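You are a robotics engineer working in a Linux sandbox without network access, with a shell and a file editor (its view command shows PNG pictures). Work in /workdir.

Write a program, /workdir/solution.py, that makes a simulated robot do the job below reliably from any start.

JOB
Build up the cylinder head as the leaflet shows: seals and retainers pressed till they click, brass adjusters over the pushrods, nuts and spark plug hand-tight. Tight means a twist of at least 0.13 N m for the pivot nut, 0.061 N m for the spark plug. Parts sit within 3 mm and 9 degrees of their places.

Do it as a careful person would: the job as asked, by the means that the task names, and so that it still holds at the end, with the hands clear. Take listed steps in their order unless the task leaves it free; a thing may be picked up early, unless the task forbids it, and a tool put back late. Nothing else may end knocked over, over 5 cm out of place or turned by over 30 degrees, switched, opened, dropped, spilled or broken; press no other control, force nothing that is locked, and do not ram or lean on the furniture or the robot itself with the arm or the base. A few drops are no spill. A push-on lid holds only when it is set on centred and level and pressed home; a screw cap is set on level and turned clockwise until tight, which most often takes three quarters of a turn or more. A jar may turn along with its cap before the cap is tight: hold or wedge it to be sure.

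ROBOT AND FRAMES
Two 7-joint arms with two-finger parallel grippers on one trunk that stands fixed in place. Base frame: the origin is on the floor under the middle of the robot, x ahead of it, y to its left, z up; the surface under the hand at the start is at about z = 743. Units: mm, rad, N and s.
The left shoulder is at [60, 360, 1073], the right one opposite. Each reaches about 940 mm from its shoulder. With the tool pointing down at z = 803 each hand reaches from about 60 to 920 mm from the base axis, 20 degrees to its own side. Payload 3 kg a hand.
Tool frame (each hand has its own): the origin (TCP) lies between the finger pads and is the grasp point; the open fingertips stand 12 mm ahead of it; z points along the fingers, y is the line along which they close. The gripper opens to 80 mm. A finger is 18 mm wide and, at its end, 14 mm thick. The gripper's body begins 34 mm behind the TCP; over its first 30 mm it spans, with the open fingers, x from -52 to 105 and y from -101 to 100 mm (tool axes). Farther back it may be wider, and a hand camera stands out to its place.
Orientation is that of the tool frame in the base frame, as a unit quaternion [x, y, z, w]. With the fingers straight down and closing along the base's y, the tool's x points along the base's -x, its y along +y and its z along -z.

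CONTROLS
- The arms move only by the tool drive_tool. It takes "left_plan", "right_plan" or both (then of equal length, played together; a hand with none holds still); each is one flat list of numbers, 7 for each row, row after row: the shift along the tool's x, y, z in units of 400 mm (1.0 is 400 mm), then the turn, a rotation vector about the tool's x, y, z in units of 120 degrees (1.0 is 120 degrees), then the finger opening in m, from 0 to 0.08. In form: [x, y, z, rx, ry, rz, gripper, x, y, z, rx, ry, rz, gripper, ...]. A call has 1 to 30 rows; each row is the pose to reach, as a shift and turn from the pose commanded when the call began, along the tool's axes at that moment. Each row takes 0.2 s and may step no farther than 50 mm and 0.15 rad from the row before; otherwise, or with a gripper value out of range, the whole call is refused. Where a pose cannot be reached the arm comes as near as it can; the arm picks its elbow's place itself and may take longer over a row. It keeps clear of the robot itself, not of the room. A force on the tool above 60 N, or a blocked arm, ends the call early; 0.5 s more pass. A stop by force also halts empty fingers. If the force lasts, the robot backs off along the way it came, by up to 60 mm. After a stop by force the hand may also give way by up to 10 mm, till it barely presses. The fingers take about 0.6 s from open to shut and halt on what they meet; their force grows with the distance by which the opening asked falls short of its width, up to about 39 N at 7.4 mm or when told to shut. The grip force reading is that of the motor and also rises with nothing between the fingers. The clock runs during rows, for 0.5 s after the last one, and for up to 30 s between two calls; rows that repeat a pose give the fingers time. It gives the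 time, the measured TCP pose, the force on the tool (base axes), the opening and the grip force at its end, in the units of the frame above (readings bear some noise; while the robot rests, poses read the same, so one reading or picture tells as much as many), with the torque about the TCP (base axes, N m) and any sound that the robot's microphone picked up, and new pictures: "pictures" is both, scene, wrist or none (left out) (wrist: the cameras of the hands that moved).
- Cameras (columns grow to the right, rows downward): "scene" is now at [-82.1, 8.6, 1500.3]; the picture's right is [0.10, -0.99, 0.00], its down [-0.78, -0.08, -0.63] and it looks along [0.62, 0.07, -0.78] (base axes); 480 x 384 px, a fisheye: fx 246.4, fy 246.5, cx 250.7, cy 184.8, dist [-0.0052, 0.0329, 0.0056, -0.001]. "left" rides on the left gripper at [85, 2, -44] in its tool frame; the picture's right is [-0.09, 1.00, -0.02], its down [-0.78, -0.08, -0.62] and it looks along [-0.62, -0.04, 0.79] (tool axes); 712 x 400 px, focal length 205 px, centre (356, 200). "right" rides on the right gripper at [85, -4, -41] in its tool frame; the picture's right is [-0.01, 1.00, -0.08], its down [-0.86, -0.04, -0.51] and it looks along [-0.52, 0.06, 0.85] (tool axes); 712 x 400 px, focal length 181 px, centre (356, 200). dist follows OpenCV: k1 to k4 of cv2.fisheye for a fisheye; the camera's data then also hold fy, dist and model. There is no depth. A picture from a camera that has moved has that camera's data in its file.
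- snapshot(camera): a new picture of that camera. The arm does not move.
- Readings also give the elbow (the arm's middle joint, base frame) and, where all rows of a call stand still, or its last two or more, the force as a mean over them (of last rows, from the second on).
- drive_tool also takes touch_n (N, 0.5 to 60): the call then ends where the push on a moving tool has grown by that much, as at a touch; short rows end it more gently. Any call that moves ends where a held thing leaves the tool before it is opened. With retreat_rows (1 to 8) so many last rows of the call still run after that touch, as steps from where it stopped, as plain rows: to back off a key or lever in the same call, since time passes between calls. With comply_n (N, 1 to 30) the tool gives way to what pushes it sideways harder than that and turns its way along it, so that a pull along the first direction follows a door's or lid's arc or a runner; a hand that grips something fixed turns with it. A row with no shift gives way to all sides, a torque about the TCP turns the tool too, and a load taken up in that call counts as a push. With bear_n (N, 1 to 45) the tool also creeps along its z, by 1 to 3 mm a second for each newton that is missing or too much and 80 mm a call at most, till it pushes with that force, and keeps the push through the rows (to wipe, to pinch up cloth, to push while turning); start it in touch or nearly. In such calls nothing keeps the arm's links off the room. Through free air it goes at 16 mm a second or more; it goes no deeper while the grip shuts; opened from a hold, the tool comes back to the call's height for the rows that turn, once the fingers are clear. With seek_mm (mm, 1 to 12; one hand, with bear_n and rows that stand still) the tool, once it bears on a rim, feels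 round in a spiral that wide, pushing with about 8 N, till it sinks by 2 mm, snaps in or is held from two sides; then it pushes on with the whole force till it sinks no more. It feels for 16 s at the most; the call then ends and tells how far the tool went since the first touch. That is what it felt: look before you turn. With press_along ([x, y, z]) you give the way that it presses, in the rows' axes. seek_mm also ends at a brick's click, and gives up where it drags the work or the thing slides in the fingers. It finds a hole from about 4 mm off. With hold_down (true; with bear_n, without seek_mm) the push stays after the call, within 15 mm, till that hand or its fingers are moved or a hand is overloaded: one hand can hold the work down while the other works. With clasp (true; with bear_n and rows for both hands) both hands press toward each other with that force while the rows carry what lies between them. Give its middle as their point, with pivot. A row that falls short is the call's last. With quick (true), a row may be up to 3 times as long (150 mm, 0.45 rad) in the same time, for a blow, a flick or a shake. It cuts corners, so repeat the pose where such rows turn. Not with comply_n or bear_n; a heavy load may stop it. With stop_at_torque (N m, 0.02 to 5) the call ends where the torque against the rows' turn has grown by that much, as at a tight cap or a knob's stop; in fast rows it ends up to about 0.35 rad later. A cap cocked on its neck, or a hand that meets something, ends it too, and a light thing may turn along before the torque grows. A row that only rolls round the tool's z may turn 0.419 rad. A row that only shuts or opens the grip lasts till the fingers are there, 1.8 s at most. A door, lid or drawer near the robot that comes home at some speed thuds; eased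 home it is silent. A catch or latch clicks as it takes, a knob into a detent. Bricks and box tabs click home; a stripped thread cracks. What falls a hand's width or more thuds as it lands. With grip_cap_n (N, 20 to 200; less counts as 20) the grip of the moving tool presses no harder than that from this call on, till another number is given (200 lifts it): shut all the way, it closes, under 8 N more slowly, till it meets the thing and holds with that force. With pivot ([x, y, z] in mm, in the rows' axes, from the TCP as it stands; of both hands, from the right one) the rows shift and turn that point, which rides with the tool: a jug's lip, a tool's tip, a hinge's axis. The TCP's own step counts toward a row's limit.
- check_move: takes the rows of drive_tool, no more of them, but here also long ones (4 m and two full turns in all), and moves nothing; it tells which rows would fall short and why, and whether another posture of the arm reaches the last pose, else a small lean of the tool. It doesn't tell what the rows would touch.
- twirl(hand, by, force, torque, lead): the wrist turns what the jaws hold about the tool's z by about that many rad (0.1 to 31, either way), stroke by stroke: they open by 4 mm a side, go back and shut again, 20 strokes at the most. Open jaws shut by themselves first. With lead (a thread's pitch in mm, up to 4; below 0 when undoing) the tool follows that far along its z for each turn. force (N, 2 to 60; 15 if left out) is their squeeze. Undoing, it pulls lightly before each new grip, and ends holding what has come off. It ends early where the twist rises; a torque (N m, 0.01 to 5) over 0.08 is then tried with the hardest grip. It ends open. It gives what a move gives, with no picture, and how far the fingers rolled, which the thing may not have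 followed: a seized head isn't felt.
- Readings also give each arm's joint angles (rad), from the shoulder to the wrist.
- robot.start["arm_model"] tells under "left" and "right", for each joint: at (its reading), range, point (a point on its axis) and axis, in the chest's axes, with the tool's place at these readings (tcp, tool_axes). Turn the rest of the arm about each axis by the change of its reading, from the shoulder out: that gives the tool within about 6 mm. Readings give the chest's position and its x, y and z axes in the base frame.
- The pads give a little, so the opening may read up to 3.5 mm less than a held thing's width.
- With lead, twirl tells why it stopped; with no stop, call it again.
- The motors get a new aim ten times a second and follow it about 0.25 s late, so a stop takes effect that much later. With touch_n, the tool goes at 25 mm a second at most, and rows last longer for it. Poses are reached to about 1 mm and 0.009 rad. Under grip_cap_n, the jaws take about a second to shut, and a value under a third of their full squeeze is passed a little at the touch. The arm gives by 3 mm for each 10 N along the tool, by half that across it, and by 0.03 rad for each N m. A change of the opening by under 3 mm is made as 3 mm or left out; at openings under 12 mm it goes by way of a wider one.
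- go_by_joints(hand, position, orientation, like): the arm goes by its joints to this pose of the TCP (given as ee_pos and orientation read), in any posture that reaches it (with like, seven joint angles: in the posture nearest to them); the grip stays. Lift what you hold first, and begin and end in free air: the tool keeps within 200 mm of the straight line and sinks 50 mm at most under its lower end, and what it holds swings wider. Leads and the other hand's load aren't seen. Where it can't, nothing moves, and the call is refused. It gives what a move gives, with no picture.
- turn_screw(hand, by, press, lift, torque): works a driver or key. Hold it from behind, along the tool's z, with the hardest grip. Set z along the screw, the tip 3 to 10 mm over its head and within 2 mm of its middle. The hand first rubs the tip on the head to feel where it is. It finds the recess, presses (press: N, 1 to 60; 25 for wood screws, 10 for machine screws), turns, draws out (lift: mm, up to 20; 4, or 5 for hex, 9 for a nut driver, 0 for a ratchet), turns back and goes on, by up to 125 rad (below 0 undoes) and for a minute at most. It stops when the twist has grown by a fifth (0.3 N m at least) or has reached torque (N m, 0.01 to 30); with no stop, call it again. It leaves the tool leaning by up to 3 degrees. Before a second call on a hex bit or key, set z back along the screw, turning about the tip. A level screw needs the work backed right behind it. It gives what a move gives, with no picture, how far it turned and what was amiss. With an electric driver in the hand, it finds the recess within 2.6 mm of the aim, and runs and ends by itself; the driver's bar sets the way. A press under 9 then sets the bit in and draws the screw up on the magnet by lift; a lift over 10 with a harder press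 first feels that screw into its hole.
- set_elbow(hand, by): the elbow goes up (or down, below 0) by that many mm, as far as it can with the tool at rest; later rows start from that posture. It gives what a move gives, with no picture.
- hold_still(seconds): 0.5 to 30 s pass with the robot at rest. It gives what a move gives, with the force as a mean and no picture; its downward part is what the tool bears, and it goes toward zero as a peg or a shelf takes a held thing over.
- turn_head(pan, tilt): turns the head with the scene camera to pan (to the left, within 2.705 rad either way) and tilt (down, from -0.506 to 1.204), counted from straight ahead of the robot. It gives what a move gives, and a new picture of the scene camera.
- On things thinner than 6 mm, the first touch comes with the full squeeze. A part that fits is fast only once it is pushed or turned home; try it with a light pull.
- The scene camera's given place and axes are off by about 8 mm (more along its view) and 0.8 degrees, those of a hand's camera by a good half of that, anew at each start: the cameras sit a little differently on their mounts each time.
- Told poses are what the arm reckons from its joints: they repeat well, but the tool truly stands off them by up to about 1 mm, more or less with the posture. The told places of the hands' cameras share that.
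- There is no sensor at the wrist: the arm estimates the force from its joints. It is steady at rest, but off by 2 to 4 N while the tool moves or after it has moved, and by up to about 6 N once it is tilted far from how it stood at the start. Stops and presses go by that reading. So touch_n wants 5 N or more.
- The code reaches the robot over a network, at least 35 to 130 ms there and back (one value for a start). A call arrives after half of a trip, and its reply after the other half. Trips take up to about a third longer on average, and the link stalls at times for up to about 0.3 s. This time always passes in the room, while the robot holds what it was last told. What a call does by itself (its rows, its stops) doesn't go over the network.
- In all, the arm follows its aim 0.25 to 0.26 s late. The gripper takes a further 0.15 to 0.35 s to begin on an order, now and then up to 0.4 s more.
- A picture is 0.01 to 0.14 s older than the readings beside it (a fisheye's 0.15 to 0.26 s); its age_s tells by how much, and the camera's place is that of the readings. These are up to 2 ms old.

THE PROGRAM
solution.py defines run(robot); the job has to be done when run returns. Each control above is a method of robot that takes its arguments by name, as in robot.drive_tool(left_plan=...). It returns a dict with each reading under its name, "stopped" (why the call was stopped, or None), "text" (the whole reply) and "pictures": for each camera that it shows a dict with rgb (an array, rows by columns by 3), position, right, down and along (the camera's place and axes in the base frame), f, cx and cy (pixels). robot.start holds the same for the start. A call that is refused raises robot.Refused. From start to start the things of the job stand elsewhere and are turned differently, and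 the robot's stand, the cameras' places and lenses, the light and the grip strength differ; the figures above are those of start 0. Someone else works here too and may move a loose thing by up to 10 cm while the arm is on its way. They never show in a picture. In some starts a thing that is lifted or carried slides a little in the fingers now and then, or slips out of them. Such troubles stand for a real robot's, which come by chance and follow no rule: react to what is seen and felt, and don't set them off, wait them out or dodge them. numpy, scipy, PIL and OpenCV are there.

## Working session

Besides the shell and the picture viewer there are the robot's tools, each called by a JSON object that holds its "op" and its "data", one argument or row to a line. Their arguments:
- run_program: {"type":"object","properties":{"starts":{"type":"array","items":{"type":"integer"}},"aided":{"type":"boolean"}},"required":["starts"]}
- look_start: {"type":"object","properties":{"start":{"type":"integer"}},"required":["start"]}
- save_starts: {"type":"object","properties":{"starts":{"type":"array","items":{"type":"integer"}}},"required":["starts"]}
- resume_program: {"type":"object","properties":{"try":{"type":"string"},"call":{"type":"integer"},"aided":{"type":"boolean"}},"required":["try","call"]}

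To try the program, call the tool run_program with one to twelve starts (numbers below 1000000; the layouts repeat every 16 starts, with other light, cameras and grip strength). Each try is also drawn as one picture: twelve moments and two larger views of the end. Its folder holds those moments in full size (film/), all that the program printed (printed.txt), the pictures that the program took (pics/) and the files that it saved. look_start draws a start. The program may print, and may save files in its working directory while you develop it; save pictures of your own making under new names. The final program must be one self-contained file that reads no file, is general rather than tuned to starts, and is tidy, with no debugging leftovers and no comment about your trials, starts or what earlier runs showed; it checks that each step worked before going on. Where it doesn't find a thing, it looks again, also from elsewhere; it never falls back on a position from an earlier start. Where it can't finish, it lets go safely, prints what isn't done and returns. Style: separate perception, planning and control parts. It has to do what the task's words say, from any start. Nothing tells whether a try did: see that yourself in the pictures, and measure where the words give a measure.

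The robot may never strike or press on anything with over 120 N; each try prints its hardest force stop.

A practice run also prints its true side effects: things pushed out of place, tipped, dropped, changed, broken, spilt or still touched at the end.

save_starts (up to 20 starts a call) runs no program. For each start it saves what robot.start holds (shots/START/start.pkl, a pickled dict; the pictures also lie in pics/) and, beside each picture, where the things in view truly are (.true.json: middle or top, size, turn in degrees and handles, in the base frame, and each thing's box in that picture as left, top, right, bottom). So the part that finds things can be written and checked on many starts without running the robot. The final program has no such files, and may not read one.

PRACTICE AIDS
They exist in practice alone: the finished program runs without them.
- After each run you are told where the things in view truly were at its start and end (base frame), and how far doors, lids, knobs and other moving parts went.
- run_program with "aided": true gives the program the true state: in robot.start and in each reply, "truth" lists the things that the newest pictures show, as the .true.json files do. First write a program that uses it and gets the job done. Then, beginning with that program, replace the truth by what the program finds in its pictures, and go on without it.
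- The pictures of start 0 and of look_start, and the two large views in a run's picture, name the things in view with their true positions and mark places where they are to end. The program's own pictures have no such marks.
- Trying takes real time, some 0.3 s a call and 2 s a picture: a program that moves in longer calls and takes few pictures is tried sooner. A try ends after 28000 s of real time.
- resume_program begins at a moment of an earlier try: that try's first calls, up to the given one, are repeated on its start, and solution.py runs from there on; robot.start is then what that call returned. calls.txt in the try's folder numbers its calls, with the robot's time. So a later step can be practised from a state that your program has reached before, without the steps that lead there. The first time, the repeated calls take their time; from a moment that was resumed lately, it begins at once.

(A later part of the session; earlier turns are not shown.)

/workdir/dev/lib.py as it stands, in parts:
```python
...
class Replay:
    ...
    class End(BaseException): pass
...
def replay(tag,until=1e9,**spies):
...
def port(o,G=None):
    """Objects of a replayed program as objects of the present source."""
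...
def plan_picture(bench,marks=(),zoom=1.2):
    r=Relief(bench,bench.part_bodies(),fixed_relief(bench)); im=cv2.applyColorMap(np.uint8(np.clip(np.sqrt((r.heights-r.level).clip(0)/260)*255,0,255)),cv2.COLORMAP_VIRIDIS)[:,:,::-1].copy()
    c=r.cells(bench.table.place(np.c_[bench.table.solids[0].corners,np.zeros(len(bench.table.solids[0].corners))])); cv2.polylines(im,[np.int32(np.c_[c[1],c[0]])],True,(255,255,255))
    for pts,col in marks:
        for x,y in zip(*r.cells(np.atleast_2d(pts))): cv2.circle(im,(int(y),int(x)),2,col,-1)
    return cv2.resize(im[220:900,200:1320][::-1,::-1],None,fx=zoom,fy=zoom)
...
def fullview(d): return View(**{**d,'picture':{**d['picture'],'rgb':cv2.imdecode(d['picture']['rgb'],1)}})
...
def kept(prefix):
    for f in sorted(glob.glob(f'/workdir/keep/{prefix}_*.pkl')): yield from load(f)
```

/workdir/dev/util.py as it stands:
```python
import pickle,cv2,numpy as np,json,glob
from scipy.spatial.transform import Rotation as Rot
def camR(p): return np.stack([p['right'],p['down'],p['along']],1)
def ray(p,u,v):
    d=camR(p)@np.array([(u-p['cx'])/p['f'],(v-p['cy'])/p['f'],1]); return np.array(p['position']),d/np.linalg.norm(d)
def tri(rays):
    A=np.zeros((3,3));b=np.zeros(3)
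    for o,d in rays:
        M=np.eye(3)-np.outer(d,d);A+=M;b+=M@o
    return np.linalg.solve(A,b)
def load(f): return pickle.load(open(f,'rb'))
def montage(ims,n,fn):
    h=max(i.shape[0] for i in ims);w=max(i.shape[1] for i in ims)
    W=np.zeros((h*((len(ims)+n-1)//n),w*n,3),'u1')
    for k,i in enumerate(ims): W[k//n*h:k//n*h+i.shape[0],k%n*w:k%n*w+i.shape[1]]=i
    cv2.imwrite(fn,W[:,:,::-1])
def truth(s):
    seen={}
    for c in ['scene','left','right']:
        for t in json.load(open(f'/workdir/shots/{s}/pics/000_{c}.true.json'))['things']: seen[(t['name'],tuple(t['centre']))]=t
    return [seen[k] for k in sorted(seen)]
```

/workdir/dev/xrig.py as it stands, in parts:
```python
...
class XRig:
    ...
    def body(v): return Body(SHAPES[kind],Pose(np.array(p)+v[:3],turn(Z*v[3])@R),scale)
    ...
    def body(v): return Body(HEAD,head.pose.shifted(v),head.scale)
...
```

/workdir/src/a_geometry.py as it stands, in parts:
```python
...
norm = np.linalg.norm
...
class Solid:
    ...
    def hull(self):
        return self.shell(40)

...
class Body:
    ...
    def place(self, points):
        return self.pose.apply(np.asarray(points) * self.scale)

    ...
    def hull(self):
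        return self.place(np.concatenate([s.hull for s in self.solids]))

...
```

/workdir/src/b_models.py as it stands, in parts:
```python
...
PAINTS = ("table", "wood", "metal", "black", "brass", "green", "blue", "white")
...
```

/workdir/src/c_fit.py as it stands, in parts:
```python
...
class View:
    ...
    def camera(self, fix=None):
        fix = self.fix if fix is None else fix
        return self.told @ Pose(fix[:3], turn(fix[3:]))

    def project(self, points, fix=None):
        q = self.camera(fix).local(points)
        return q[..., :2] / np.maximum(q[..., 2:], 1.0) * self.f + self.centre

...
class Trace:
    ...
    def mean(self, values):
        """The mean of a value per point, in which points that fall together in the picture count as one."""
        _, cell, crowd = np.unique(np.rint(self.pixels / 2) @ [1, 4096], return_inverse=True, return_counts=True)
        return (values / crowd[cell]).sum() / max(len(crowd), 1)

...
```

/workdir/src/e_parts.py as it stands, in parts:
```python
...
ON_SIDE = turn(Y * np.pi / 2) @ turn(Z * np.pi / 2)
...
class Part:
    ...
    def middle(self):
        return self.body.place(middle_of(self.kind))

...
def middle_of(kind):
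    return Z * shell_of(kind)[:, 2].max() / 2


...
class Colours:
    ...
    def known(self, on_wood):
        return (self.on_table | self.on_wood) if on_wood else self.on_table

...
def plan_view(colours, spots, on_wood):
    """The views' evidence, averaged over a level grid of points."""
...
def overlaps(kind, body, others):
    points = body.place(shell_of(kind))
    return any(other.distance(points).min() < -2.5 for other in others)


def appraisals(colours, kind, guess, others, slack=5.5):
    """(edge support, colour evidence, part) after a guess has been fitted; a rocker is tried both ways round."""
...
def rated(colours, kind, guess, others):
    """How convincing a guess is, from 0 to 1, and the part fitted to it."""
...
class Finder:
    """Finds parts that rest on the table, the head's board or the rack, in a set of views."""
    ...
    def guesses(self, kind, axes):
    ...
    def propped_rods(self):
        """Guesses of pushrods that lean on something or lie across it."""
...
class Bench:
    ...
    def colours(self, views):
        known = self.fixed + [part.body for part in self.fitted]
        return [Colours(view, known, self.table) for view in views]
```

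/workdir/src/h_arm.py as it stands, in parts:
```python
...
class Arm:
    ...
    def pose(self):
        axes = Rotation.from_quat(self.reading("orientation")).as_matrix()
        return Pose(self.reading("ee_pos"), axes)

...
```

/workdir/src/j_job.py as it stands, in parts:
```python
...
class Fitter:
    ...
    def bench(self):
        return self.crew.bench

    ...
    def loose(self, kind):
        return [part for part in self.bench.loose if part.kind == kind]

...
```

```bash
cd /workdir && cat dev/lib.py dev/t16.py dev/drop.py dev/rec.py dev/par.sh; ls; ls runs 2>/dev/null | tail -20
```

```text
import glob,pickle,json,os,sys,time
for _f in sorted(glob.glob('/workdir/src/*.py')): exec(compile(open(_f).read(),_f,'exec'))
from util import load,montage,truth
np.set_printoptions(suppress=True,linewidth=170,precision=3)
def overlay(view,bodies,zoom=4,others=(),pad=12,size=None):
    T=[Trace(view,b,2,others) for b in bodies]
    px=np.concatenate([t.pixels for t in T])
    if not len(px): px=view.project(bodies[0].pose.p[None])
    lo=np.clip(px.min(0)-pad,0,view.size-10).astype(int);hi=np.clip(px.max(0)+pad,lo+8,view.size).astype(int)
    if size: zoom=size/max(hi-lo)
    im=cv2.resize(view.rgb[lo[1]:hi[1],lo[0]:hi[0]],None,fx=zoom,fy=zoom,interpolation=cv2.INTER_CUBIC)
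    for t in T:
        m,w=t.match(np.zeros(len(t.pixels)),0.6)
        for p,ww in zip(t.pixels,w):
            q=((p-lo+.5)*zoom-.5)
            cv2.circle(im,(int(q[0]*16),int(q[1]*16)),14,(0,255,255) if ww>.4 else (255,0,0),-1,cv2.LINE_AA,4)
    return np.ascontiguousarray(im[::-1,::-1])
def mkview(r,h,fix,mount=None):
    tool=Pose(r[h+'_ee_pos'],Rotation.from_quat(r[h+'_orientation']).as_matrix())
    if mount is None: mount=tool.inverse()@told_camera(r['pictures'][h])
    return View(h,r['pictures'][h],mount,fix,r[h+'_opening'])
def meanmount(rs,h):
    ms=[Pose(r[h+'_ee_pos'],Rotation.from_quat(r[h+'_orientation']).as_matrix()).inverse()@told_camera(r['pictures'][h]) for r in rs]
    return Pose(np.mean([m.p for m in ms],0),Rotation.from_matrix([m.R for m in ms]).mean().as_matrix())
def surveys():
    return {int(f.split('_start')[1].split('/')[0]):f for f in sorted(glob.glob('/workdir/runs/*/survey.pkl'))}
def load_survey(s):
    st,log,p,R,sc=load(surveys()[s]); fx={h:np.zeros(6) for h in HANDS}
    log=[(h,st) for h in HANDS]+log
    M={h:meanmount([r for k,r in log if k==h],h) for h in HANDS}
    return [mkview(r,h,fx[h],M[h]) for h,r in log],Body(HEAD,Pose(p,R),sc)
KIND={'pivot nut':'nut','pushrod':'pushrod','rocker arm':'rocker','spark plug':'plug','spring retainer':'retainer','stem seal':'seal','valve spring':'spring','leaflet':'leaflet'}
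def truth_all(s):
    out=[]
    for k in (s%16,s%16+16,s%16+32):
        for t in truth(k):
            if not any(o['name']==t['name'] and norm(np.subtract(o['centre'],t['centre']))<12 for o in out): out.append(t)
    for t in out: t['kind']=KIND[t['name']]
    return out
def load_cal(s):
    V,_=load_survey(s); p,R,sc,fx=load(f'/tmp/cal{s}.pkl')
    for v,f in zip(V,fx): v.fix[:]=f
    return V,Body(HEAD,Pose(p,R),sc)
def load_scene(s):
    V,h=load_cal(s); r,l=[Body(S,Pose(p,R),sc) for S,(p,R,sc) in zip((RACK,LEAFLET),load(f'/tmp/fix{s}.pkl'))]
    return V,h,r,l
EXTRA={4:[('stem seal',[754,-51,747],61)]}
def true_bodies(s,h):
    out=[];tz=h.place([0,0,-DECK_HEIGHT])[2]; T=truth_all(s); z0=np.median([t['foot_top_z'][0] for t in T])
    T+=[dict(kind=KIND[n],centre=c,yaw=y,foot_top_z=[z0,0]) for n,c,y in EXTRA.get(s%16,[])]
    for t in T:
        k=t['kind'];c=np.array(t['centre'],float);R=turn(Z*rad(t['yaw']+90)); up=t['foot_top_z'][0]-z0; c[2]=tz+(up if up>2.5 else 0)
        if k=='leaflet': continue
        if k=='plug': R=turn(Z*rad(t['yaw']))@turn(Y*np.pi/2)@turn(Z*np.pi/2); c=c+Z*10.3*h.scale-R[:,2]*35*h.scale
        out.append((k,Body(SHAPES[k],Pose(c,R),h.scale)))
    return out
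def rundir(tag):
    return sorted(glob.glob(f'/workdir/runs/*_start{tag}' if '_' not in str(tag) else f'/workdir/runs/{tag}'))[-1]
class Replay:
    class Refused(Exception): pass
    class End(BaseException): pass
    def __init__(s,tag,until=1e9):
        s.dir=rundir(tag); s.log=load(s.dir+'/log.pkl'); s.n=0; s.until=until; s.files={(n,c):f for c in ('left','right','scene') for n,f in zip([n for n,e in enumerate(s.log) if not isinstance(e[2],str) and c in e[2]['pictures']],sorted(glob.glob(f'{s.dir}/pics/*_{c}.png')))}; s.start=s.reply(0)
    def reply(s,n):
        r=s.log[n][2]
        if isinstance(r,str): raise s.Refused(r)
        return {**r,'pictures':{c:{**p,'rgb':cv2.imread(s.files[n,c])[:,:,::-1]} for c,p in r['pictures'].items()}}
    def __getattr__(s,name):
        def call(**kw):
            s.n+=1
            if s.n>=len(s.log) or s.n>s.until or s.log[s.n][0]!=name: raise s.End(s.n,name)
            return s.reply(s.n)
        return call

def replay(tag,until=1e9,**spies):
    R=Replay(tag,until); import types; M=types.ModuleType('old'); sys.modules['old']=M; G=M.__dict__; src='/workdir/solution.py' if os.environ.get('NEW') else R.dir+'/solution.py'; exec(compile(open(src).read(),src,'exec'),G); R.G=G
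    def spy(name,fn):
        own,attr=name.split('__',1) if '__' in name else ('',name); own=G[own] if own else M; old=getattr(own,attr)
        def new(*a,**k):
            r=old(*a,**k); fn(R,r,*a,**k); return r
        setattr(own,attr,new)
    for k,f in spies.items(): spy(k,f)
    try: G['_run'](R)
    except R.End as e: pass
    return R
def true_near(R,p,n=None):
    T=R.log[n or R.n][2].get('truth',[]); return min(T,key=lambda t:norm(np.subtract(t['centre'],p))) if T else None
def port(o,G=None):
    """Objects of a replayed program as objects of the present source."""
    n=type(o).__name__
    if n=='Pose': return Pose(o.p,o.R)
    if n=='Body':
        S=next((globals()[k] for k in ('HEAD','RACK','LEAFLET','TABLE') if o.solids is G.get(k)),None) or next((SHAPES[k] for k in SHAPES if o.solids is G['SHAPES'][k]),None) or [Prism(o.solids[0].corners,-1,0)]
        return Body(S,port(o.pose),o.scale)
    if n=='Part': return Part(o.kind,port(o.body,G),getattr(o,'doubts',2*getattr(o,'disturbed',0)))
    if n=='Bench': return Bench(*[port(getattr(o,k),G) for k in ('head','rack','leaflet','table','loose','fitted')])
    if n=='list': return [port(x,G) for x in o]
    if n=='dict': return {k:port(x,G) for k,x in o.items()}
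    return o
def state_at(tag,n):
    import io,contextlib
    S={}
    with contextlib.redirect_stdout(io.StringIO()): R=replay(tag,n,Crew____init__=lambda R,r,crew,*a:S.update(crew=crew))
    return port(S['crew'].bench,R.G),port(S['crew'].cameras)
def plan_picture(bench,marks=(),zoom=1.2):
    r=Relief(bench,bench.part_bodies(),fixed_relief(bench)); im=cv2.applyColorMap(np.uint8(np.clip(np.sqrt((r.heights-r.level).clip(0)/260)*255,0,255)),cv2.COLORMAP_VIRIDIS)[:,:,::-1].copy()
    c=r.cells(bench.table.place(np.c_[bench.table.solids[0].corners,np.zeros(len(bench.table.solids[0].corners))])); cv2.polylines(im,[np.int32(np.c_[c[1],c[0]])],True,(255,255,255))
    for pts,col in marks:
        for x,y in zip(*r.cells(np.atleast_2d(pts))): cv2.circle(im,(int(y),int(x)),2,col,-1)
    return cv2.resize(im[220:900,200:1320][::-1,::-1],None,fx=zoom,fy=zoom)
def events(what):
    for f in sorted(glob.glob('/workdir/keep/ev_*.pkl')):
        for e in load(f):
            if e['what']==what: yield e
def fullview(d): return View(**{**d,'picture':{**d['picture'],'rgb':cv2.imdecode(d['picture']['rgb'],1)}})
def pack(v):
    return dict(hand=v.hand,picture=dict(position=v.told.p,right=v.told.R[:,0],down=v.told.R[:,1],along=v.told.R[:,2],f=v.f,cx=v.centre[0]+.5,cy=v.centre[1]+.5,rgb=cv2.imencode('.png',v.rgb)[1]),mount=port(v.tool.inverse()@v.told),fix=v.fix.copy(),opening=v.opening)
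def kept(prefix):
    for f in sorted(glob.glob(f'/workdir/keep/{prefix}_*.pkl')): yield from load(f)
from lib import *
_,cams=state_at('023_start104',16)
d=lambda a:round(np.degrees(a))
def report(tag,b,p):
    t=time.time(); P=Planner(b,cams,p,'left'); spot=FITTINGS[p.kind].spots[-1]
    w=next(P.direct_ways(p,spot),None); r=None if w else next(P.relay_ways(p,spot),None)
    print(tag,p.kind,'up %.2f'%p.uprightness,'head'*bool(b.is_on_head(p)),[x and (x[0].hand,d(x[0].stance.tilt),d(x[1].tilt),x[0].held.body.local([[0,0,6]])[0,2].round()) for x in (w,r)],'%.1fs'%(time.time()-t))
for tag,n,b,p in load('/tmp/rods.pkl')[:1]: b.loose.append(p); report(tag,b,p)
for e in kept('find'):
    if (e['tag'],e['n']) in (('022_start91',173),('021_start89',183),('021_start91',192)):
        b=e['bench']; b.phantoms=[]; p=find_parts([fullview(v) for v in e['views']],b,['pushrod'],True,e['near'])[0]; b.loose.append(p); report(e['tag'],b,p)
seen=set()
for e in kept('look'):
    b=e['bench']; p=b.loose[e['index']]; k=(e['tag'][-2:],p.kind,round(p.uprightness),b.is_on_head(p))
    if p.uprightness<0.5 and k not in seen: seen.add(k); report(e['tag'],b,p)

_play=Arm.play; _dropped=Counter()
def _mode(robot): return int(round(robot.start['pictures']['left']['f']*10))%3
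def _dropping(self,rows,picture=False,**options):
    m=_mode(self.robot)
    if m and self.held is not None and len(rows)>11 and not options and (self.held.kind!='pushrod' or m==1) and not _dropped[self.held.kind] and self.held_width<30:
        _dropped[self.held.kind]+=1; k=int(4+(abs(self.pose.p[0])*10)%6); plan=self.plan_for(r.pose for r in rows[:k+3]+[rows[k+2]]*5); v=plan[f'{self.hand}_plan']
        for i in range(k,k+3): v[7*i+6]=(self.held_width+8)/1000
        self.order(self.robot.drive_tool,**plan,pictures='none'); self.accept_pose(); print('DROP',k,end=' ')
        return _play(self,[self.stance]*4)
    return _play(self,rows,picture,**options)
Arm.play=_dropping
_survey=Crew.survey
def _flipping(self,kinds):
    _survey(self,kinds)
    if _mode(self.arm.robot)==0:
        print('FLIP')
        for kind in ('seal','retainer','nut'):
            p=next(p for p in self.bench.loose if p.kind==kind); p.body=turned_over(p).body
Crew.survey=_flipping


import pickle as _pickle, traceback as _tb
class _Rec:
    def __init__(s, robot):
        s.robot=robot; s.Refused=robot.Refused; s.start=robot.start; s.log=[('start',{},s.slim(robot.start))]
    def slim(s, r):
        r=dict(r); r['pictures']={c:{k:v for k,v in p.items() if k!='rgb'} for c,p in (r.get('pictures') or {}).items()}; return r
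    def __getattr__(s, name):
        def call(**kw):
            try: r=getattr(s.robot,name)(**kw)
            except s.Refused as e: s.log.append((name,kw,str(e))); raise
            s.log.append((name,kw,s.slim(r))); return r
        return call
_run=run
def run(robot):
    rec=_Rec(robot)
    try: _run(rec)
    except Exception: print(_tb.format_exc()[-900:])
    _pickle.dump(rec.log,open('log.pkl','wb'))
_build=Fitter.build
def _b(self):
    try: _build(self)
    except (Impasse,Setback): raise
    except Exception: print(_tb.format_exc()[-700:]); raise
Fitter.build=_b
#!/bin/bash
# par.sh script args... : split args over two processes
export OMP_NUM_THREADS=1 OPENBLAS_NUM_THREADS=1; cd /workdir/dev; f=$1; shift; n=$(( ($#+1)/2 ))
python3 $f "${@:1:$n}" > /tmp/o1 2>&1 & python3 $f "${@:$((n+1))}" > /tmp/o2 2>&1; wait; cat /tmp/o1 /tmp/o2
dev
keep
pics
runs
shots
showtruth.py
solution.py
src
start0
v
023_start100
023_start101
023_start102
023_start103
023_start104
023_start105
023_start106
023_start107
023_start108
023_start109
024_start103
024_start107
024_start108
024_start110
025_start111
025_start89
025_start91
025_start96
025_start98
025_start99
```

```bash
cd /workdir/dev && export OMP_NUM_THREADS=1 OPENBLAS_NUM_THREADS=1 && cat > r35.py <<'E'
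from lib import *
import io,contextlib
for tag in sys.argv[1:]:
    S={}; out=[]
    def spy(R,r,fitter,part):
        if part.kind=='pushrod' and not out:
            b=port(fitter.bench,R.G); out.append((tag,R.n,b,port(fitter.crew.cameras),fitter.bench.loose.index(part) if part in fitter.bench.loose else -1)); raise R.End()
    with contextlib.redirect_stdout(io.StringIO()): R=replay(tag,Fitter__free=spy)
    pickle.dump(out,open(f'/workdir/keep/rodfail_{tag}.pkl','wb'))
    print(tag,[(o[1],o[4]) for o in out])
E
time ./par.sh r35.py 025_start89 025_start98 025_start111; cat ../runs/025_start{89,98,111}/printed.txt
```

```text
025_start89 [(337, 5)]
025_start98 [(230, 5)]
025_start111 [(211, 5)]
DROP 8 seal: the seal slipped out of the fingers
DROP 5 spring: the spring slipped out of the fingers
DROP 5 retainer: the retainer slipped out of the fingers
DROP 8 pushrod: the pushrod slipped out of the fingers
pushrod: the pushrod is not where it was
pushrod: the pushrod is not where it was
pushrod: it lies where the hands cannot get at it
pushrod: it lies where the hands cannot get at it
pushrod: it lies where the hands cannot get at it
pushrod: it lies where the hands cannot get at it
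pushrod: it lies where the hands cannot get at it
pushrod: it lies where the hands cannot get at it
Stopped: Impasse('the pushrod could not be fitted')
Not done: pushrod, rocker, rocker, nut, nut, plug
DROP 8 seal: the seal slipped out of the fingers
DROP 8 spring: the spring slipped out of the fingers
DROP 6 retainer: the retainer slipped out of the fingers
DROP 5 pushrod: the pushrod slipped out of the fingers
pushrod: it lies where the hands cannot get at it
pushrod: it lies where the hands cannot get at it
pushrod: it lies where the hands cannot get at it
pushrod: it lies where the hands cannot get at it
pushrod: it lies where the hands cannot get at it
pushrod: it lies where the hands cannot get at it
Stopped: Impasse('the pushrod could not be fitted')
Not done: pushrod, rocker, rocker, nut, nut, plug
DROP 4 seal: the seal slipped out of the fingers
seal: the seal is not where it was
DROP 5 spring: the spring slipped out of the fingers
spring: the spring slipped out of the fingers
DROP 5 retainer: the retainer slipped out of the fingers
DROP 9 pushrod: the pushrod slipped out of the fingers
pushrod: it lies where the hands cannot get at it
pushrod: it lies where the hands cannot get at it
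pushrod: it lies where the hands cannot get at it
pushrod: it is nowhere to be seen
pushrod: it lies where the hands cannot get at it
pushrod: it lies where the hands cannot get at it
pushrod: it lies where the hands cannot get at it
Stopped: Impasse('the pushrod could not be fitted')
Not done: pushrod, rocker, rocker, nut, nut, plug
real	1m40.545s
user	2m15.259s
sys	0m0.868s
```

```bash
cd /workdir/dev && export OMP_NUM_THREADS=1 OPENBLAS_NUM_THREADS=1 && cat > t17.py <<'E'
from lib import *
ims=[]
for tag,n,b,cams,i in kept('rodfail'):
    p=b.loose[i]; b.phantoms=[]
    print(tag,n,p.middle,p.uprightness,[ (q.kind,q.is_standing_rod) for q in b.loose],len(b.fitted))
    ims.append(plan_picture(b,[(p.body.place(np.outer(np.arange(0,90,3),Z)),(255,0,0))],0.6))
cv2.imwrite('/workdir/v/rodfail.png',np.vstack(ims)[:,:,::-1])
E
python3 t17.py
```

```text
025_start111 211 [ 680.95  -219.296  749.787] -0.004422675855045984 [('plug', False), ('rocker', False), ('rocker', False), ('nut', False), ('nut', False), ('pushrod', False)] 7
025_start89 337 [770.828 -73.582 736.659] 0.0018805434610994025 [('plug', False), ('rocker', False), ('rocker', False), ('nut', False), ('nut', False), ('pushrod', False)] 7
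025_start98 230 [891.118 446.971 748.58 ] -0.019519990322770655 [('plug', False), ('rocker', False), ('rocker', False), ('nut', False), ('nut', False), ('pushrod', False)] 7
```

View /workdir/v/rodfail.png

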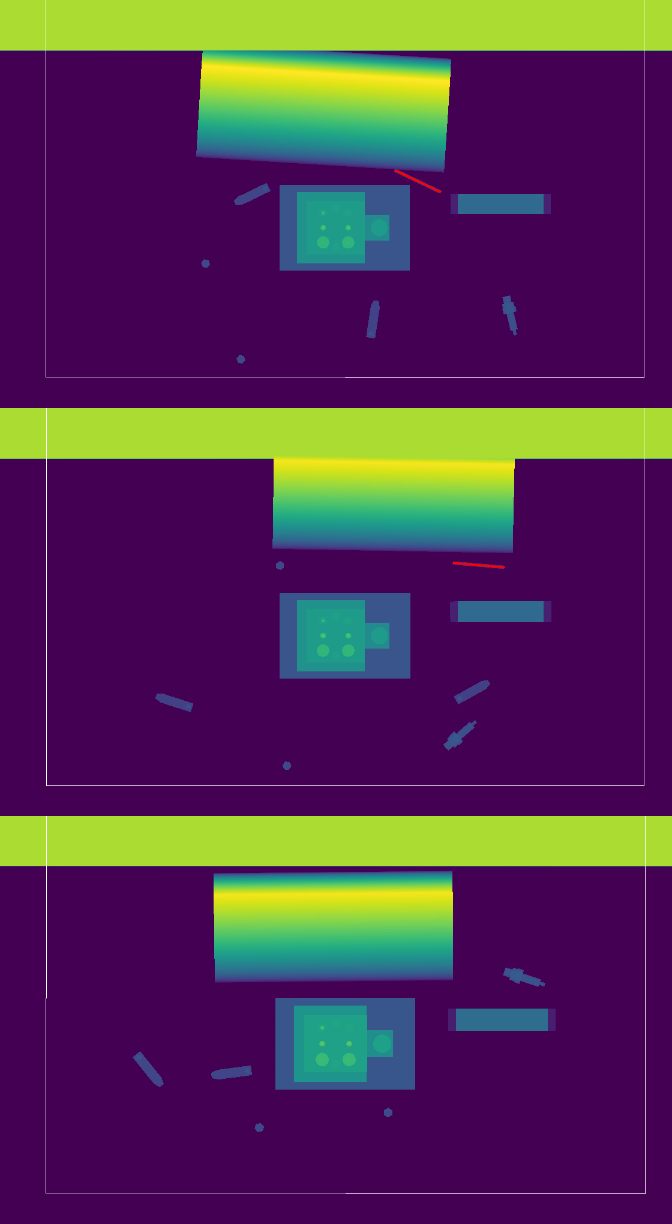

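```bash
cd /workdir/dev && export OMP_NUM_THREADS=1 OPENBLAS_NUM_THREADS=1 && cat t15.py r33.py r34.py | head -70; ls -la ../keep | head -50; du -sh ../keep ../runs; df -h /workdir | tail -1
```

```text
from lib import *
ims=[];out=[]
for e in kept('find'):
    if 'pushrod' not in e['kinds'] or not e['tag'].endswith(('81','89','91')): continue
    b=e['bench']; b.phantoms=[]; V=[fullview(v) for v in e['views']]; t=time.time()
    r=find_parts(V,b,['pushrod'],True,e['near'])
    T=[t for t in e['true'] if t['name']=='pushrod' and np.diff(t['foot_top_z'])[0]<80][-1:]
    print(e['tag'],e['n'],len(V),'%.0fs'%(time.time()-t),'true',[(t['centre'],t['foot_top_z']) for t in T],'old',[p.middle.round() for p in e['found'] if p.kind=='pushrod'],'new',[(p.middle.round(),round(np.degrees(np.arcsin(p.uprightness)))) for p in r],flush=True)
    if r and r[0].lying and abs(r[0].uprightness)>0.05:
        out.append((e['tag'],e['n'],b,r[0]))
        for v in nearest_views(V,r[0].body,b.fixed,1): ims.append(cv2.resize(overlay(v,[r[0].body],size=250,pad=25),(250,250)))
pickle.dump(out,open('/tmp/rods.pkl','wb')); montage(ims,6,'/workdir/v/b.png')
from lib import *
import io,contextlib
def pack(v):
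    return dict(hand=v.hand,picture=dict(position=v.told.p,right=v.told.R[:,0],down=v.told.R[:,1],along=v.told.R[:,2],f=v.f,cx=v.centre[0]+.5,cy=v.centre[1]+.5,rgb=cv2.imencode('.png',v.rgb)[1]),mount=port(v.tool.inverse()@v.told),fix=v.fix.copy(),opening=v.opening)
for tag in sys.argv[1:]:
    E=[];S={}
    def tr(R,view,held):
        b=held.carried(view.tool); T=[t for t in R.log[R.n][2].get('truth',[]) if KIND.get(t['name'])==held.kind and norm(t['centre']-b.middle)<25]
        return T[0] if T else None
    def sq(R,r,view,part): S.update(v0=pack(view),part=(part.body.pose.p,part.body.pose.R),t0=tr(R,view,r),fresh=True)
    def ac(R,r,view,held):
        if S.pop('fresh',0): E.append(dict(S,tag=tag,n=R.n,kind=held.kind,scale=held.body.scale,v1=pack(view),t1=tr(R,view,held),slid=r is not held))
    with contextlib.redirect_stdout(io.StringIO()):
        try: replay(tag,squeezed=sq,after_carrying=ac)
        except Exception as e: sys.stderr.write(f'{tag} {e!r}\n')
    pickle.dump(E,open(f'/workdir/keep/held_{tag}.pkl','wb')); print(tag,len(E),end='; ')
# collects close looks (look_*.pkl) and searches (find_*.pkl)
from lib import *
import io,contextlib
for tag in sys.argv[1:]:
    E=[];F=[]
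    def on_s(R,r,view,part,bench):
        if isinstance(view,list):
            if len(view)>1: return
            view=view[0]
        if not (part.disturbed or part.lying or part.uprightness<0) or part.kind in ('plug','pushrod'): return
        T=[t for t in R.log[R.n][2].get('truth',[]) if KIND.get(t['name'])==part.kind and norm(t['centre']-part.middle)<30]
        E.append(dict(tag=tag,n=R.n,views=[pack(view)],bench=port(bench,R.G),index=bench.loose.index(part),true=T[0] if T else None,seen=port(r,R.G)))
    def on_v(R,v,arm):
        if E and len(E[-1]['views'])==1 and 0<R.n-E[-1]['n']<=2 and 'touch_n' in R.log[E[-1]['n']+1][1]: E[-1]['views'].append(pack(v))
    def on_f(R,r,views,bench,kinds,*a,**k):
        if k.get('tumbled'):
            if sum(f['kinds']==list(kinds) for f in F)>=4: raise R.End()
            T=[t for e in R.log[max(R.n-25,0):R.n+1] if not isinstance(e[2],str) for t in e[2].get('truth',[]) if KIND.get(t['name']) in kinds]
            F.append(dict(tag=tag,n=R.n,views=[pack(v) for v in views],bench=port(bench,R.G),kinds=list(kinds),near=k.get('near'),true=T[-6:],found=port(r,R.G)))
    with contextlib.redirect_stdout(io.StringIO()):
        try: replay(tag,sighted=on_s,Arm__view=on_v,find_parts=on_f)
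        except Exception as e: sys.stderr.write(f'{tag} {e!r}\n')
    pickle.dump(E,open(f'/workdir/keep/look_{tag}.pkl','wb')); pickle.dump(F,open(f'/workdir/keep/find_{tag}.pkl','wb')); print(tag,len(E),len(F),end='; ')
total 1096764
drwxr-xr-x  3 agent agent     4096 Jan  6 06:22 .
drwxr-xr-x 10 agent agent     4096 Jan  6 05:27 ..
-rw-r--r--  1 agent agent      469 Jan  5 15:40 cal0.pkl
-rw-r--r--  1 agent agent      469 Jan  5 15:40 cal10.pkl
-rw-r--r--  1 agent agent      469 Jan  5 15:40 cal11.pkl
-rw-r--r--  1 agent agent      469 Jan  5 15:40 cal12.pkl
-rw-r--r--  1 agent agent      469 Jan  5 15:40 cal13.pkl
-rw-r--r--  1 agent agent      469 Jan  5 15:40 cal14.pkl
-rw-r--r--  1 agent agent      469 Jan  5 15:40 cal18.pkl
-rw-r--r--  1 agent agent      469 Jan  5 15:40 cal3.pkl
-rw-r--r--  1 agent agent      469 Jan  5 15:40 cal33.pkl
-rw-r--r--  1 agent agent      469 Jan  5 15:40 cal38.pkl
-rw-r--r--  1 agent agent      469 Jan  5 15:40 cal4.pkl
-rw-r--r--  1 agent agent      469 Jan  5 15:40 cal5.pkl
-rw-r--r--  1 agent agent      469 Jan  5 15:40 cal7.pkl
-rw-r--r--  1 agent agent      469 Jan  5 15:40 cal8.pkl
-rw-r--r--  1 agent agent      469 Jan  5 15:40 cal9.pkl
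-rw-r--r--  1 agent agent 14795874 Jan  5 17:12 ev_014_start10.pkl
-rw-r--r--  1 agent agent  7695023 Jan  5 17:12 ev_014_start12.pkl
-rw-r--r--  1 agent agent 14362446 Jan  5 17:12 ev_014_start4.pkl
-rw-r--r--  1 agent agent 12883156 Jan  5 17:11 ev_014_start8.pkl
-rw-r--r--  1 agent agent 18759879 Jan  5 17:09 ev_48.pkl
-rw-r--r--  1 agent agent  6640871 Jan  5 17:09 ev_49.pkl
-rw-r--r--  1 agent agent 14604133 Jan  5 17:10 ev_50.pkl
-rw-r--r--  1 agent agent  6002107 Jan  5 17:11 ev_53.pkl
-rw-r--r--  1 agent agent 12328992 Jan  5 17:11 ev_54.pkl
-rw-r--r--  1 agent agent  4919639 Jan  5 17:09 ev_55.pkl
-rw-r--r--  1 agent agent 12998080 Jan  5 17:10 ev_57.pkl
-rw-r--r--  1 agent agent 14654882 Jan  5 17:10 ev_59.pkl
-rw-r--r--  1 agent agent 12901772 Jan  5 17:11 ev_63.pkl
-rw-r--r--  1 agent agent 33683187 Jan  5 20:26 ev_d021_start53.pkl
-rw-r--r--  1 agent agent 63099336 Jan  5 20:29 ev_d021_start81.pkl
-rw-r--r--  1 agent agent 21426384 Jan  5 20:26 ev_d021_start85.pkl
-rw-r--r--  1 agent agent  9541972 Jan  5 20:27 ev_d021_start88.pkl
-rw-r--r--  1 agent agent 12289054 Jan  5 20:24 ev_d021_start89.pkl
-rw-r--r--  1 agent agent 30144812 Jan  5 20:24 ev_d021_start91.pkl
-rw-r--r--  1 agent agent 25890352 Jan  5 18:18 ev_d77.pkl
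-rw-r--r--  1 agent agent  8280806 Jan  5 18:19 ev_d78.pkl
-rw-r--r--  1 agent agent 14258420 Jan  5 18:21 ev_d79.pkl
-rw-r--r--  1 agent agent 16931604 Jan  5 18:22 ev_d80.pkl
-rw-r--r--  1 agent agent  5138523 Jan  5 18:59 ev_d81.pkl
-rw-r--r--  1 agent agent  1324792 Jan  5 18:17 ev_d82.pkl
-rw-r--r--  1 agent agent 13905474 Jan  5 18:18 ev_d84.pkl
-rw-r--r--  1 agent agent 32144070 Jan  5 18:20 ev_d86.pkl
-rw-r--r--  1 agent agent 17673458 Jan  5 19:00 ev_d87.pkl
-rw-r--r--  1 agent agent  9564141 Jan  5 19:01 ev_d88.pkl
-rw-r--r--  1 agent agent  9981043 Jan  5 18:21 ev_d90.pkl
-rw-r--r--  1 agent agent  6440601 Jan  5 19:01 ev_d91.pkl
-rw-r--r--  1 agent agent 21573736 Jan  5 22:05 find_021_start53.pkl
1.1G	../keep
3.5G	../runs
/dev/vda        252G  6.1G   76G   8% /
```

```bash
cd /workdir/dev && export OMP_NUM_THREADS=1 OPENBLAS_NUM_THREADS=1 && sed -i 's/part.disturbed or/part.doubts or/' r34.py && time ./par.sh r34.py 025_start98 025_start89 025_start111 025_start99; echo; cat > t18.py <<'E'
from lib import *
ims=[]
for e in kept('find_025'):
    if 'pushrod' not in e['kinds']: continue
    T=[t for t in e['true'] if t['name']=='pushrod' and np.diff(t['foot_top_z'])[0]<80][-1:]
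    print(e['tag'],e['n'],len(e['views']),'near',e['near'],'true',[(t['centre'],t['foot_top_z'],t['yaw']) for t in T],'old',[p.middle.round() for p in e['found'] if p.kind=='pushrod'])
    if e['tag'].endswith('98') and T and len(ims)<10:
        V=[fullview(v) for v in e['views']]; c=np.array(T[0]['centre'],float)
        for v in sorted(V,key=lambda v:norm(v.camera().p-c))[:5 if len(V)>3 else 3]:
            p=v.project(c).astype(int); im=np.pad(v.rgb,((80,80),(80,80),(0,0)))[p[1]+20:p[1]+140,p[0]+20:p[0]+140]
            if im.shape[:2]==(120,120): ims.append(cv2.resize(im[::-1,::-1],(300,300),interpolation=cv2.INTER_CUBIC))
montage(ims[:8],4,'/workdir/v/b.png')
E
python3 t18.py
```

```text
025_start98 5 7; 025_start89 4 7; 025_start111 6 9; 025_start99 7 8; 
025_start111 199 3 near [ 637.3 -176.9  925.9] true [([682.0, -218.0, 747.0], [744.0, 751.0], -28.0)] old [array([ 681., -219.,  750.])]
025_start111 224 12 near None true [([682.0, -218.0, 747.0], [744.0, 751.0], -28.0)] old [array([ 681., -220.,  749.])]
025_start111 238 12 near None true [([682.0, -218.0, 747.0], [744.0, 751.0], -28.0)] old [array([ 681., -220.,  750.])]
025_start111 258 12 near None true [([682.0, -218.0, 747.0], [744.0, 751.0], -28.0)] old []
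025_start89 167 2 near [696.9 -76.1 921.2] true [([750.0, -72.0, 736.0], [732.0, 740.0], 11.0)] old [array([754., -71., 737.])]
025_start89 302 3 near [ 778.081 -129.334  737.563] true [([770.0, -73.0, 736.0], [733.0, 740.0], 10.0)] old [array([612., -95., 736.])]
025_start89 307 3 near [674.139 -55.732 780.186] true [([770.0, -73.0, 736.0], [733.0, 740.0], 10.0)] old [array([771., -74., 737.])]
025_start89 351 12 near None true [([770.0, -73.0, 736.0], [733.0, 740.0], 10.0)] old [array([771., -74., 738.])]
025_start98 196 3 near [653.  -78.  895.3] true [([676.0, -99.0, 760.0], [747.0, 774.0], -174.0)] old []
025_start98 218 12 near None true [([676.0, -99.0, 760.0], [747.0, 774.0], -174.0)] old [array([891., 447., 749.])]
025_start98 248 12 near None true [([676.0, -99.0, 760.0], [747.0, 774.0], -174.0)] old [array([873., 519., 748.])]
025_start98 272 12 near None true [([676.0, -99.0, 760.0], [747.0, 774.0], -174.0)] old [array([906., 389., 748.])]
025_start99 199 3 near [ 676.8 -181.7  868.8] true [([676.0, -245.0, 753.0], [737.0, 768.0], 157.0)] old [array([ 675., -245.,  754.])]
real	2m28.392s
user	4m26.613s
sys	0m1.487s
```

View /workdir/v/b.png

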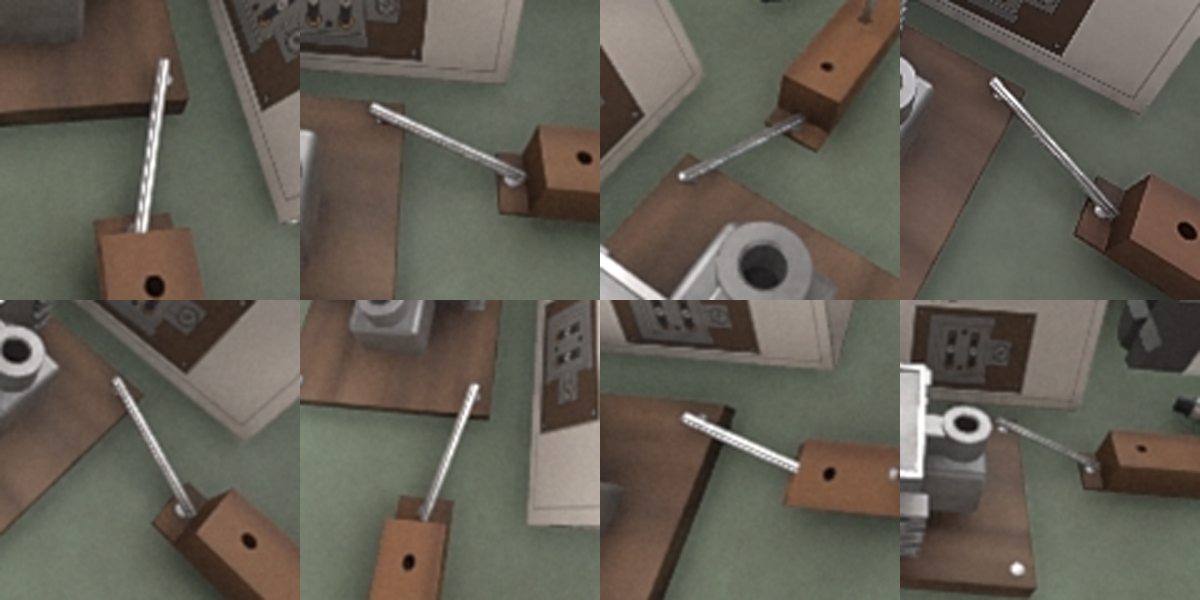

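```bash
cd /workdir/dev && export OMP_NUM_THREADS=1 OPENBLAS_NUM_THREADS=1 && cat > t19.py <<'E'
from lib import *
ims=[]
for e in kept('find_025'):
    if (e['tag'],e['n']) not in (('025_start98',196),('025_start98',218),('025_start89',302),('025_start111',258)): continue
    T=[t for t in e['true'] if t['name']=='pushrod' and np.diff(t['foot_top_z'])[0]<80][-1]
    b=e['bench']; b.phantoms=[]; V=[fullview(v) for v in e['views']]; C=b.colours(V); near=e['near']
    middle, reach = (b.table.hull.mean(0), (350, 520)) if near is None else (near, (170, 170))
    F=Finder(C,b,middle,reach); others=b.fixed+[p.body for p in b.loose]
    print(e['tag'],e['n'],T['centre'])
    for src,G in (('flat',list(F.guesses('pushrod',ON_SIDE))),('prop',F.propped_rods())):
      for i,g in enumerate(G):
        m=g.place(middle_of('pushrod')); r=rated(C,'pushrod',g,others)
        if norm(m-T['centre'])<30 or r[0]>0.1:
            print('  ',src,i,m.round(),round(np.degrees(np.arcsin(g.pose.R[2,2]))),'rated %.2f'%r[0],[(round(s,2),round(c,2),p.middle.round(),overlaps('pushrod',p.body,others)) for s,c,p in appraisals(C,'pushrod',g,others)])
    if near is not None:
      for c in C:
        v=c.view; p=v.project(np.array(T['centre'],float)).astype(int)
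        ev=np.dstack([c.evidence[...,PAINTS.index('metal')],c.evidence[...,PAINTS.index('white')],255*~c.known(True)]).astype(np.uint8)
        for a in (v.rgb,ev):
            im=np.pad(a,((180,180),(180,180),(0,0)))[p[1]+80:p[1]+280,p[0]+80:p[0]+280]; ims.append(cv2.resize(im[::-1,::-1],(220,220),interpolation=cv2.INTER_CUBIC))
montage(ims,6,'/workdir/v/b.png')
E
python3 t19.py
```

```text
025_start111 258 [682.0, -218.0, 747.0]
   flat 6 [ 986. -548.  748.] 0 rated 0.12 [(np.float64(0.34), np.float64(0.63), array([ 990., -551.,  749.]), False)]
025_start89 302 [770.0, -73.0, 736.0]
   flat 0 [770. -74. 738.] 0 rated 0.90 [(np.float64(0.57), np.float64(0.79), array([770., -73., 738.]), False)]
   flat 1 [613. -91. 738.] 0 rated 1.00 [(np.float64(0.65), np.float64(0.68), array([612., -95., 736.]), False)]
   prop 0 [769. -70. 742.] 6 rated 0.86 [(np.float64(0.56), np.float64(0.78), array([769., -70., 739.]), False)]
   prop 1 [768. -76. 742.] 6 rated 0.95 [(np.float64(0.59), np.float64(0.8), array([770., -73., 738.]), False)]
   prop 3 [615. -92. 742.] 6 rated 1.00 [(np.float64(0.61), np.float64(0.61), array([614., -94., 741.]), False)]
   prop 7 [620. -84. 742.] 6 rated 0.73 [(np.float64(0.52), np.float64(0.6), array([615., -91., 739.]), False)]
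025_start98 196 [676.0, -99.0, 760.0]
   flat 0 [684. -94. 748.] 0 rated 0.00 [(np.float64(0.5), np.float64(0.71), array([683., -98., 755.]), True)]
   flat 1 [681. -83. 748.] 0 rated 0.00 [(np.float64(0.54), np.float64(0.72), array([679., -88., 756.]), True)]
025_start98 218 [676.0, -99.0, 760.0]
   flat 0 [1092. -314.  748.] 0 rated 0.13 [(np.float64(0.34), np.float64(0.72), array([1090., -309.,  750.]), False)]
   flat 1 [1081. -275.  748.] 0 rated 0.25 [(np.float64(0.38), np.float64(0.67), array([1083., -279.,  750.]), False)]
   flat 4 [857. 564. 748.] 0 rated 0.12 [(np.float64(0.34), np.float64(0.63), array([861., 560., 749.]), False)]
   flat 5 [877. 482. 748.] 0 rated 0.22 [(np.float64(0.37), np.float64(0.58), array([878., 490., 749.]), False)]
   flat 6 [871. 511. 748.] 0 rated 0.20 [(np.float64(0.36), np.float64(0.69), array([873., 518., 749.]), False)]
   flat 7 [863. 540. 748.] 0 rated 0.13 [(np.float64(0.34), np.float64(0.72), array([866., 544., 748.]), False)]
   flat 8 [1063. -205.  748.] 0 rated 0.21 [(np.float64(0.36), np.float64(0.68), array([1066., -209.,  749.]), False)]
   flat 9 [888. 439. 748.] 0 rated 0.29 [(np.float64(0.39), np.float64(0.62), array([891., 447., 749.]), False)]
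```

View /workdir/v/b.png

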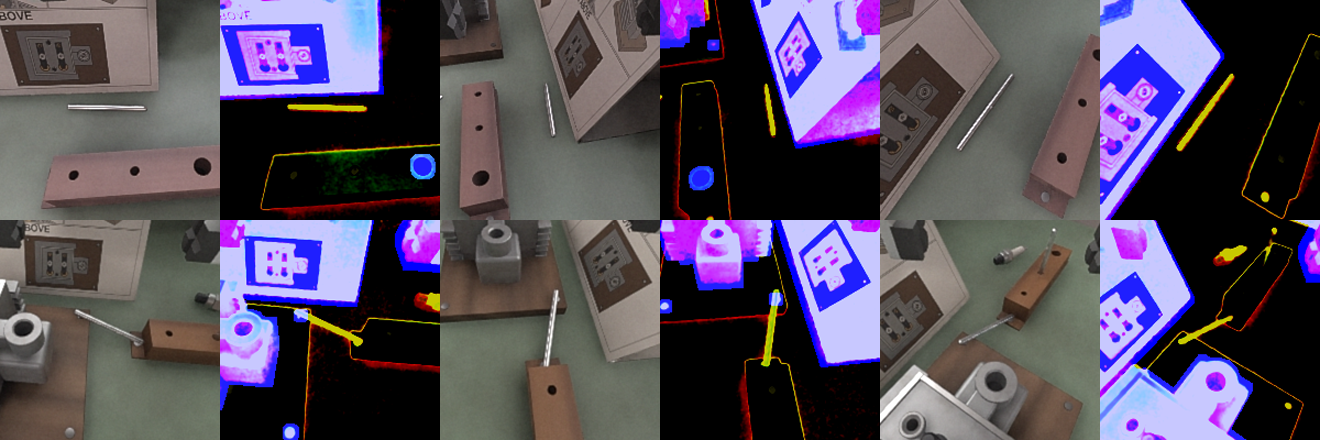

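```bash
cd /workdir/dev && export OMP_NUM_THREADS=1 OPENBLAS_NUM_THREADS=1 && cat > t20.py <<'E'
from lib import *
ims=[]
for e in kept('find_025'):
    if (e['tag'],e['n']) not in (('025_start98',196),('025_start98',218)): continue
    T=[t for t in e['true'] if t['name']=='pushrod' and np.diff(t['foot_top_z'])[0]<80][-1]
    b=e['bench']; b.phantoms=[]; V=[fullview(v) for v in e['views']]; C=b.colours(V); near=e['near']
    middle, reach = (b.table.hull.mean(0), (350, 520)) if near is None else (near, (170, 170))
    F=Finder(C,b,middle,reach)
    print([(tuple(int(x) for x in g.place(middle_of('pushrod'))),round(np.degrees(np.arcsin(g.pose.R[2,2])))) for g in F.propped_rods()],b.table.pose.p,b.table.scale)
    for rise in (3,11,19,27):
        pl=plan_view(C,F.surfaces[0][1]+Z*rise,True); a=np.uint8(np.clip((pl[...,[2,7,7]]+1)*127,0,255))[::-1,::-1]
        ims.append(cv2.resize(a,(340,340)))
montage(ims,4,'/workdir/v/b.png')
E
python3 t20.py
```

```text
[((513, 8, 766), 24), ((519, -12, 762), 18), ((530, -53, 760), 0), ((527, -40, 760), 0), ((521, -21, 760), 0), ((527, -43, 760), 0), ((533, -62, 760), 0), ((511, 18, 766), 24), ((525, -33, 760), 0), ((529, -50, 760), 0)] [349.597 -42.156 744.916] 0.9987193609876955
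[((659, 552, 760), 0), ((658, 551, 760), 0), ((983, -37, 778), 42), ((714, 559, 774), 36), ((696, 561, 760), 0), ((703, 563, 760), 0), ((520, -501, 760), 0), ((734, 572, 760), 0), ((529, -499, 760), 0)] [349.597 -42.156 744.916] 0.9987193609876955
```

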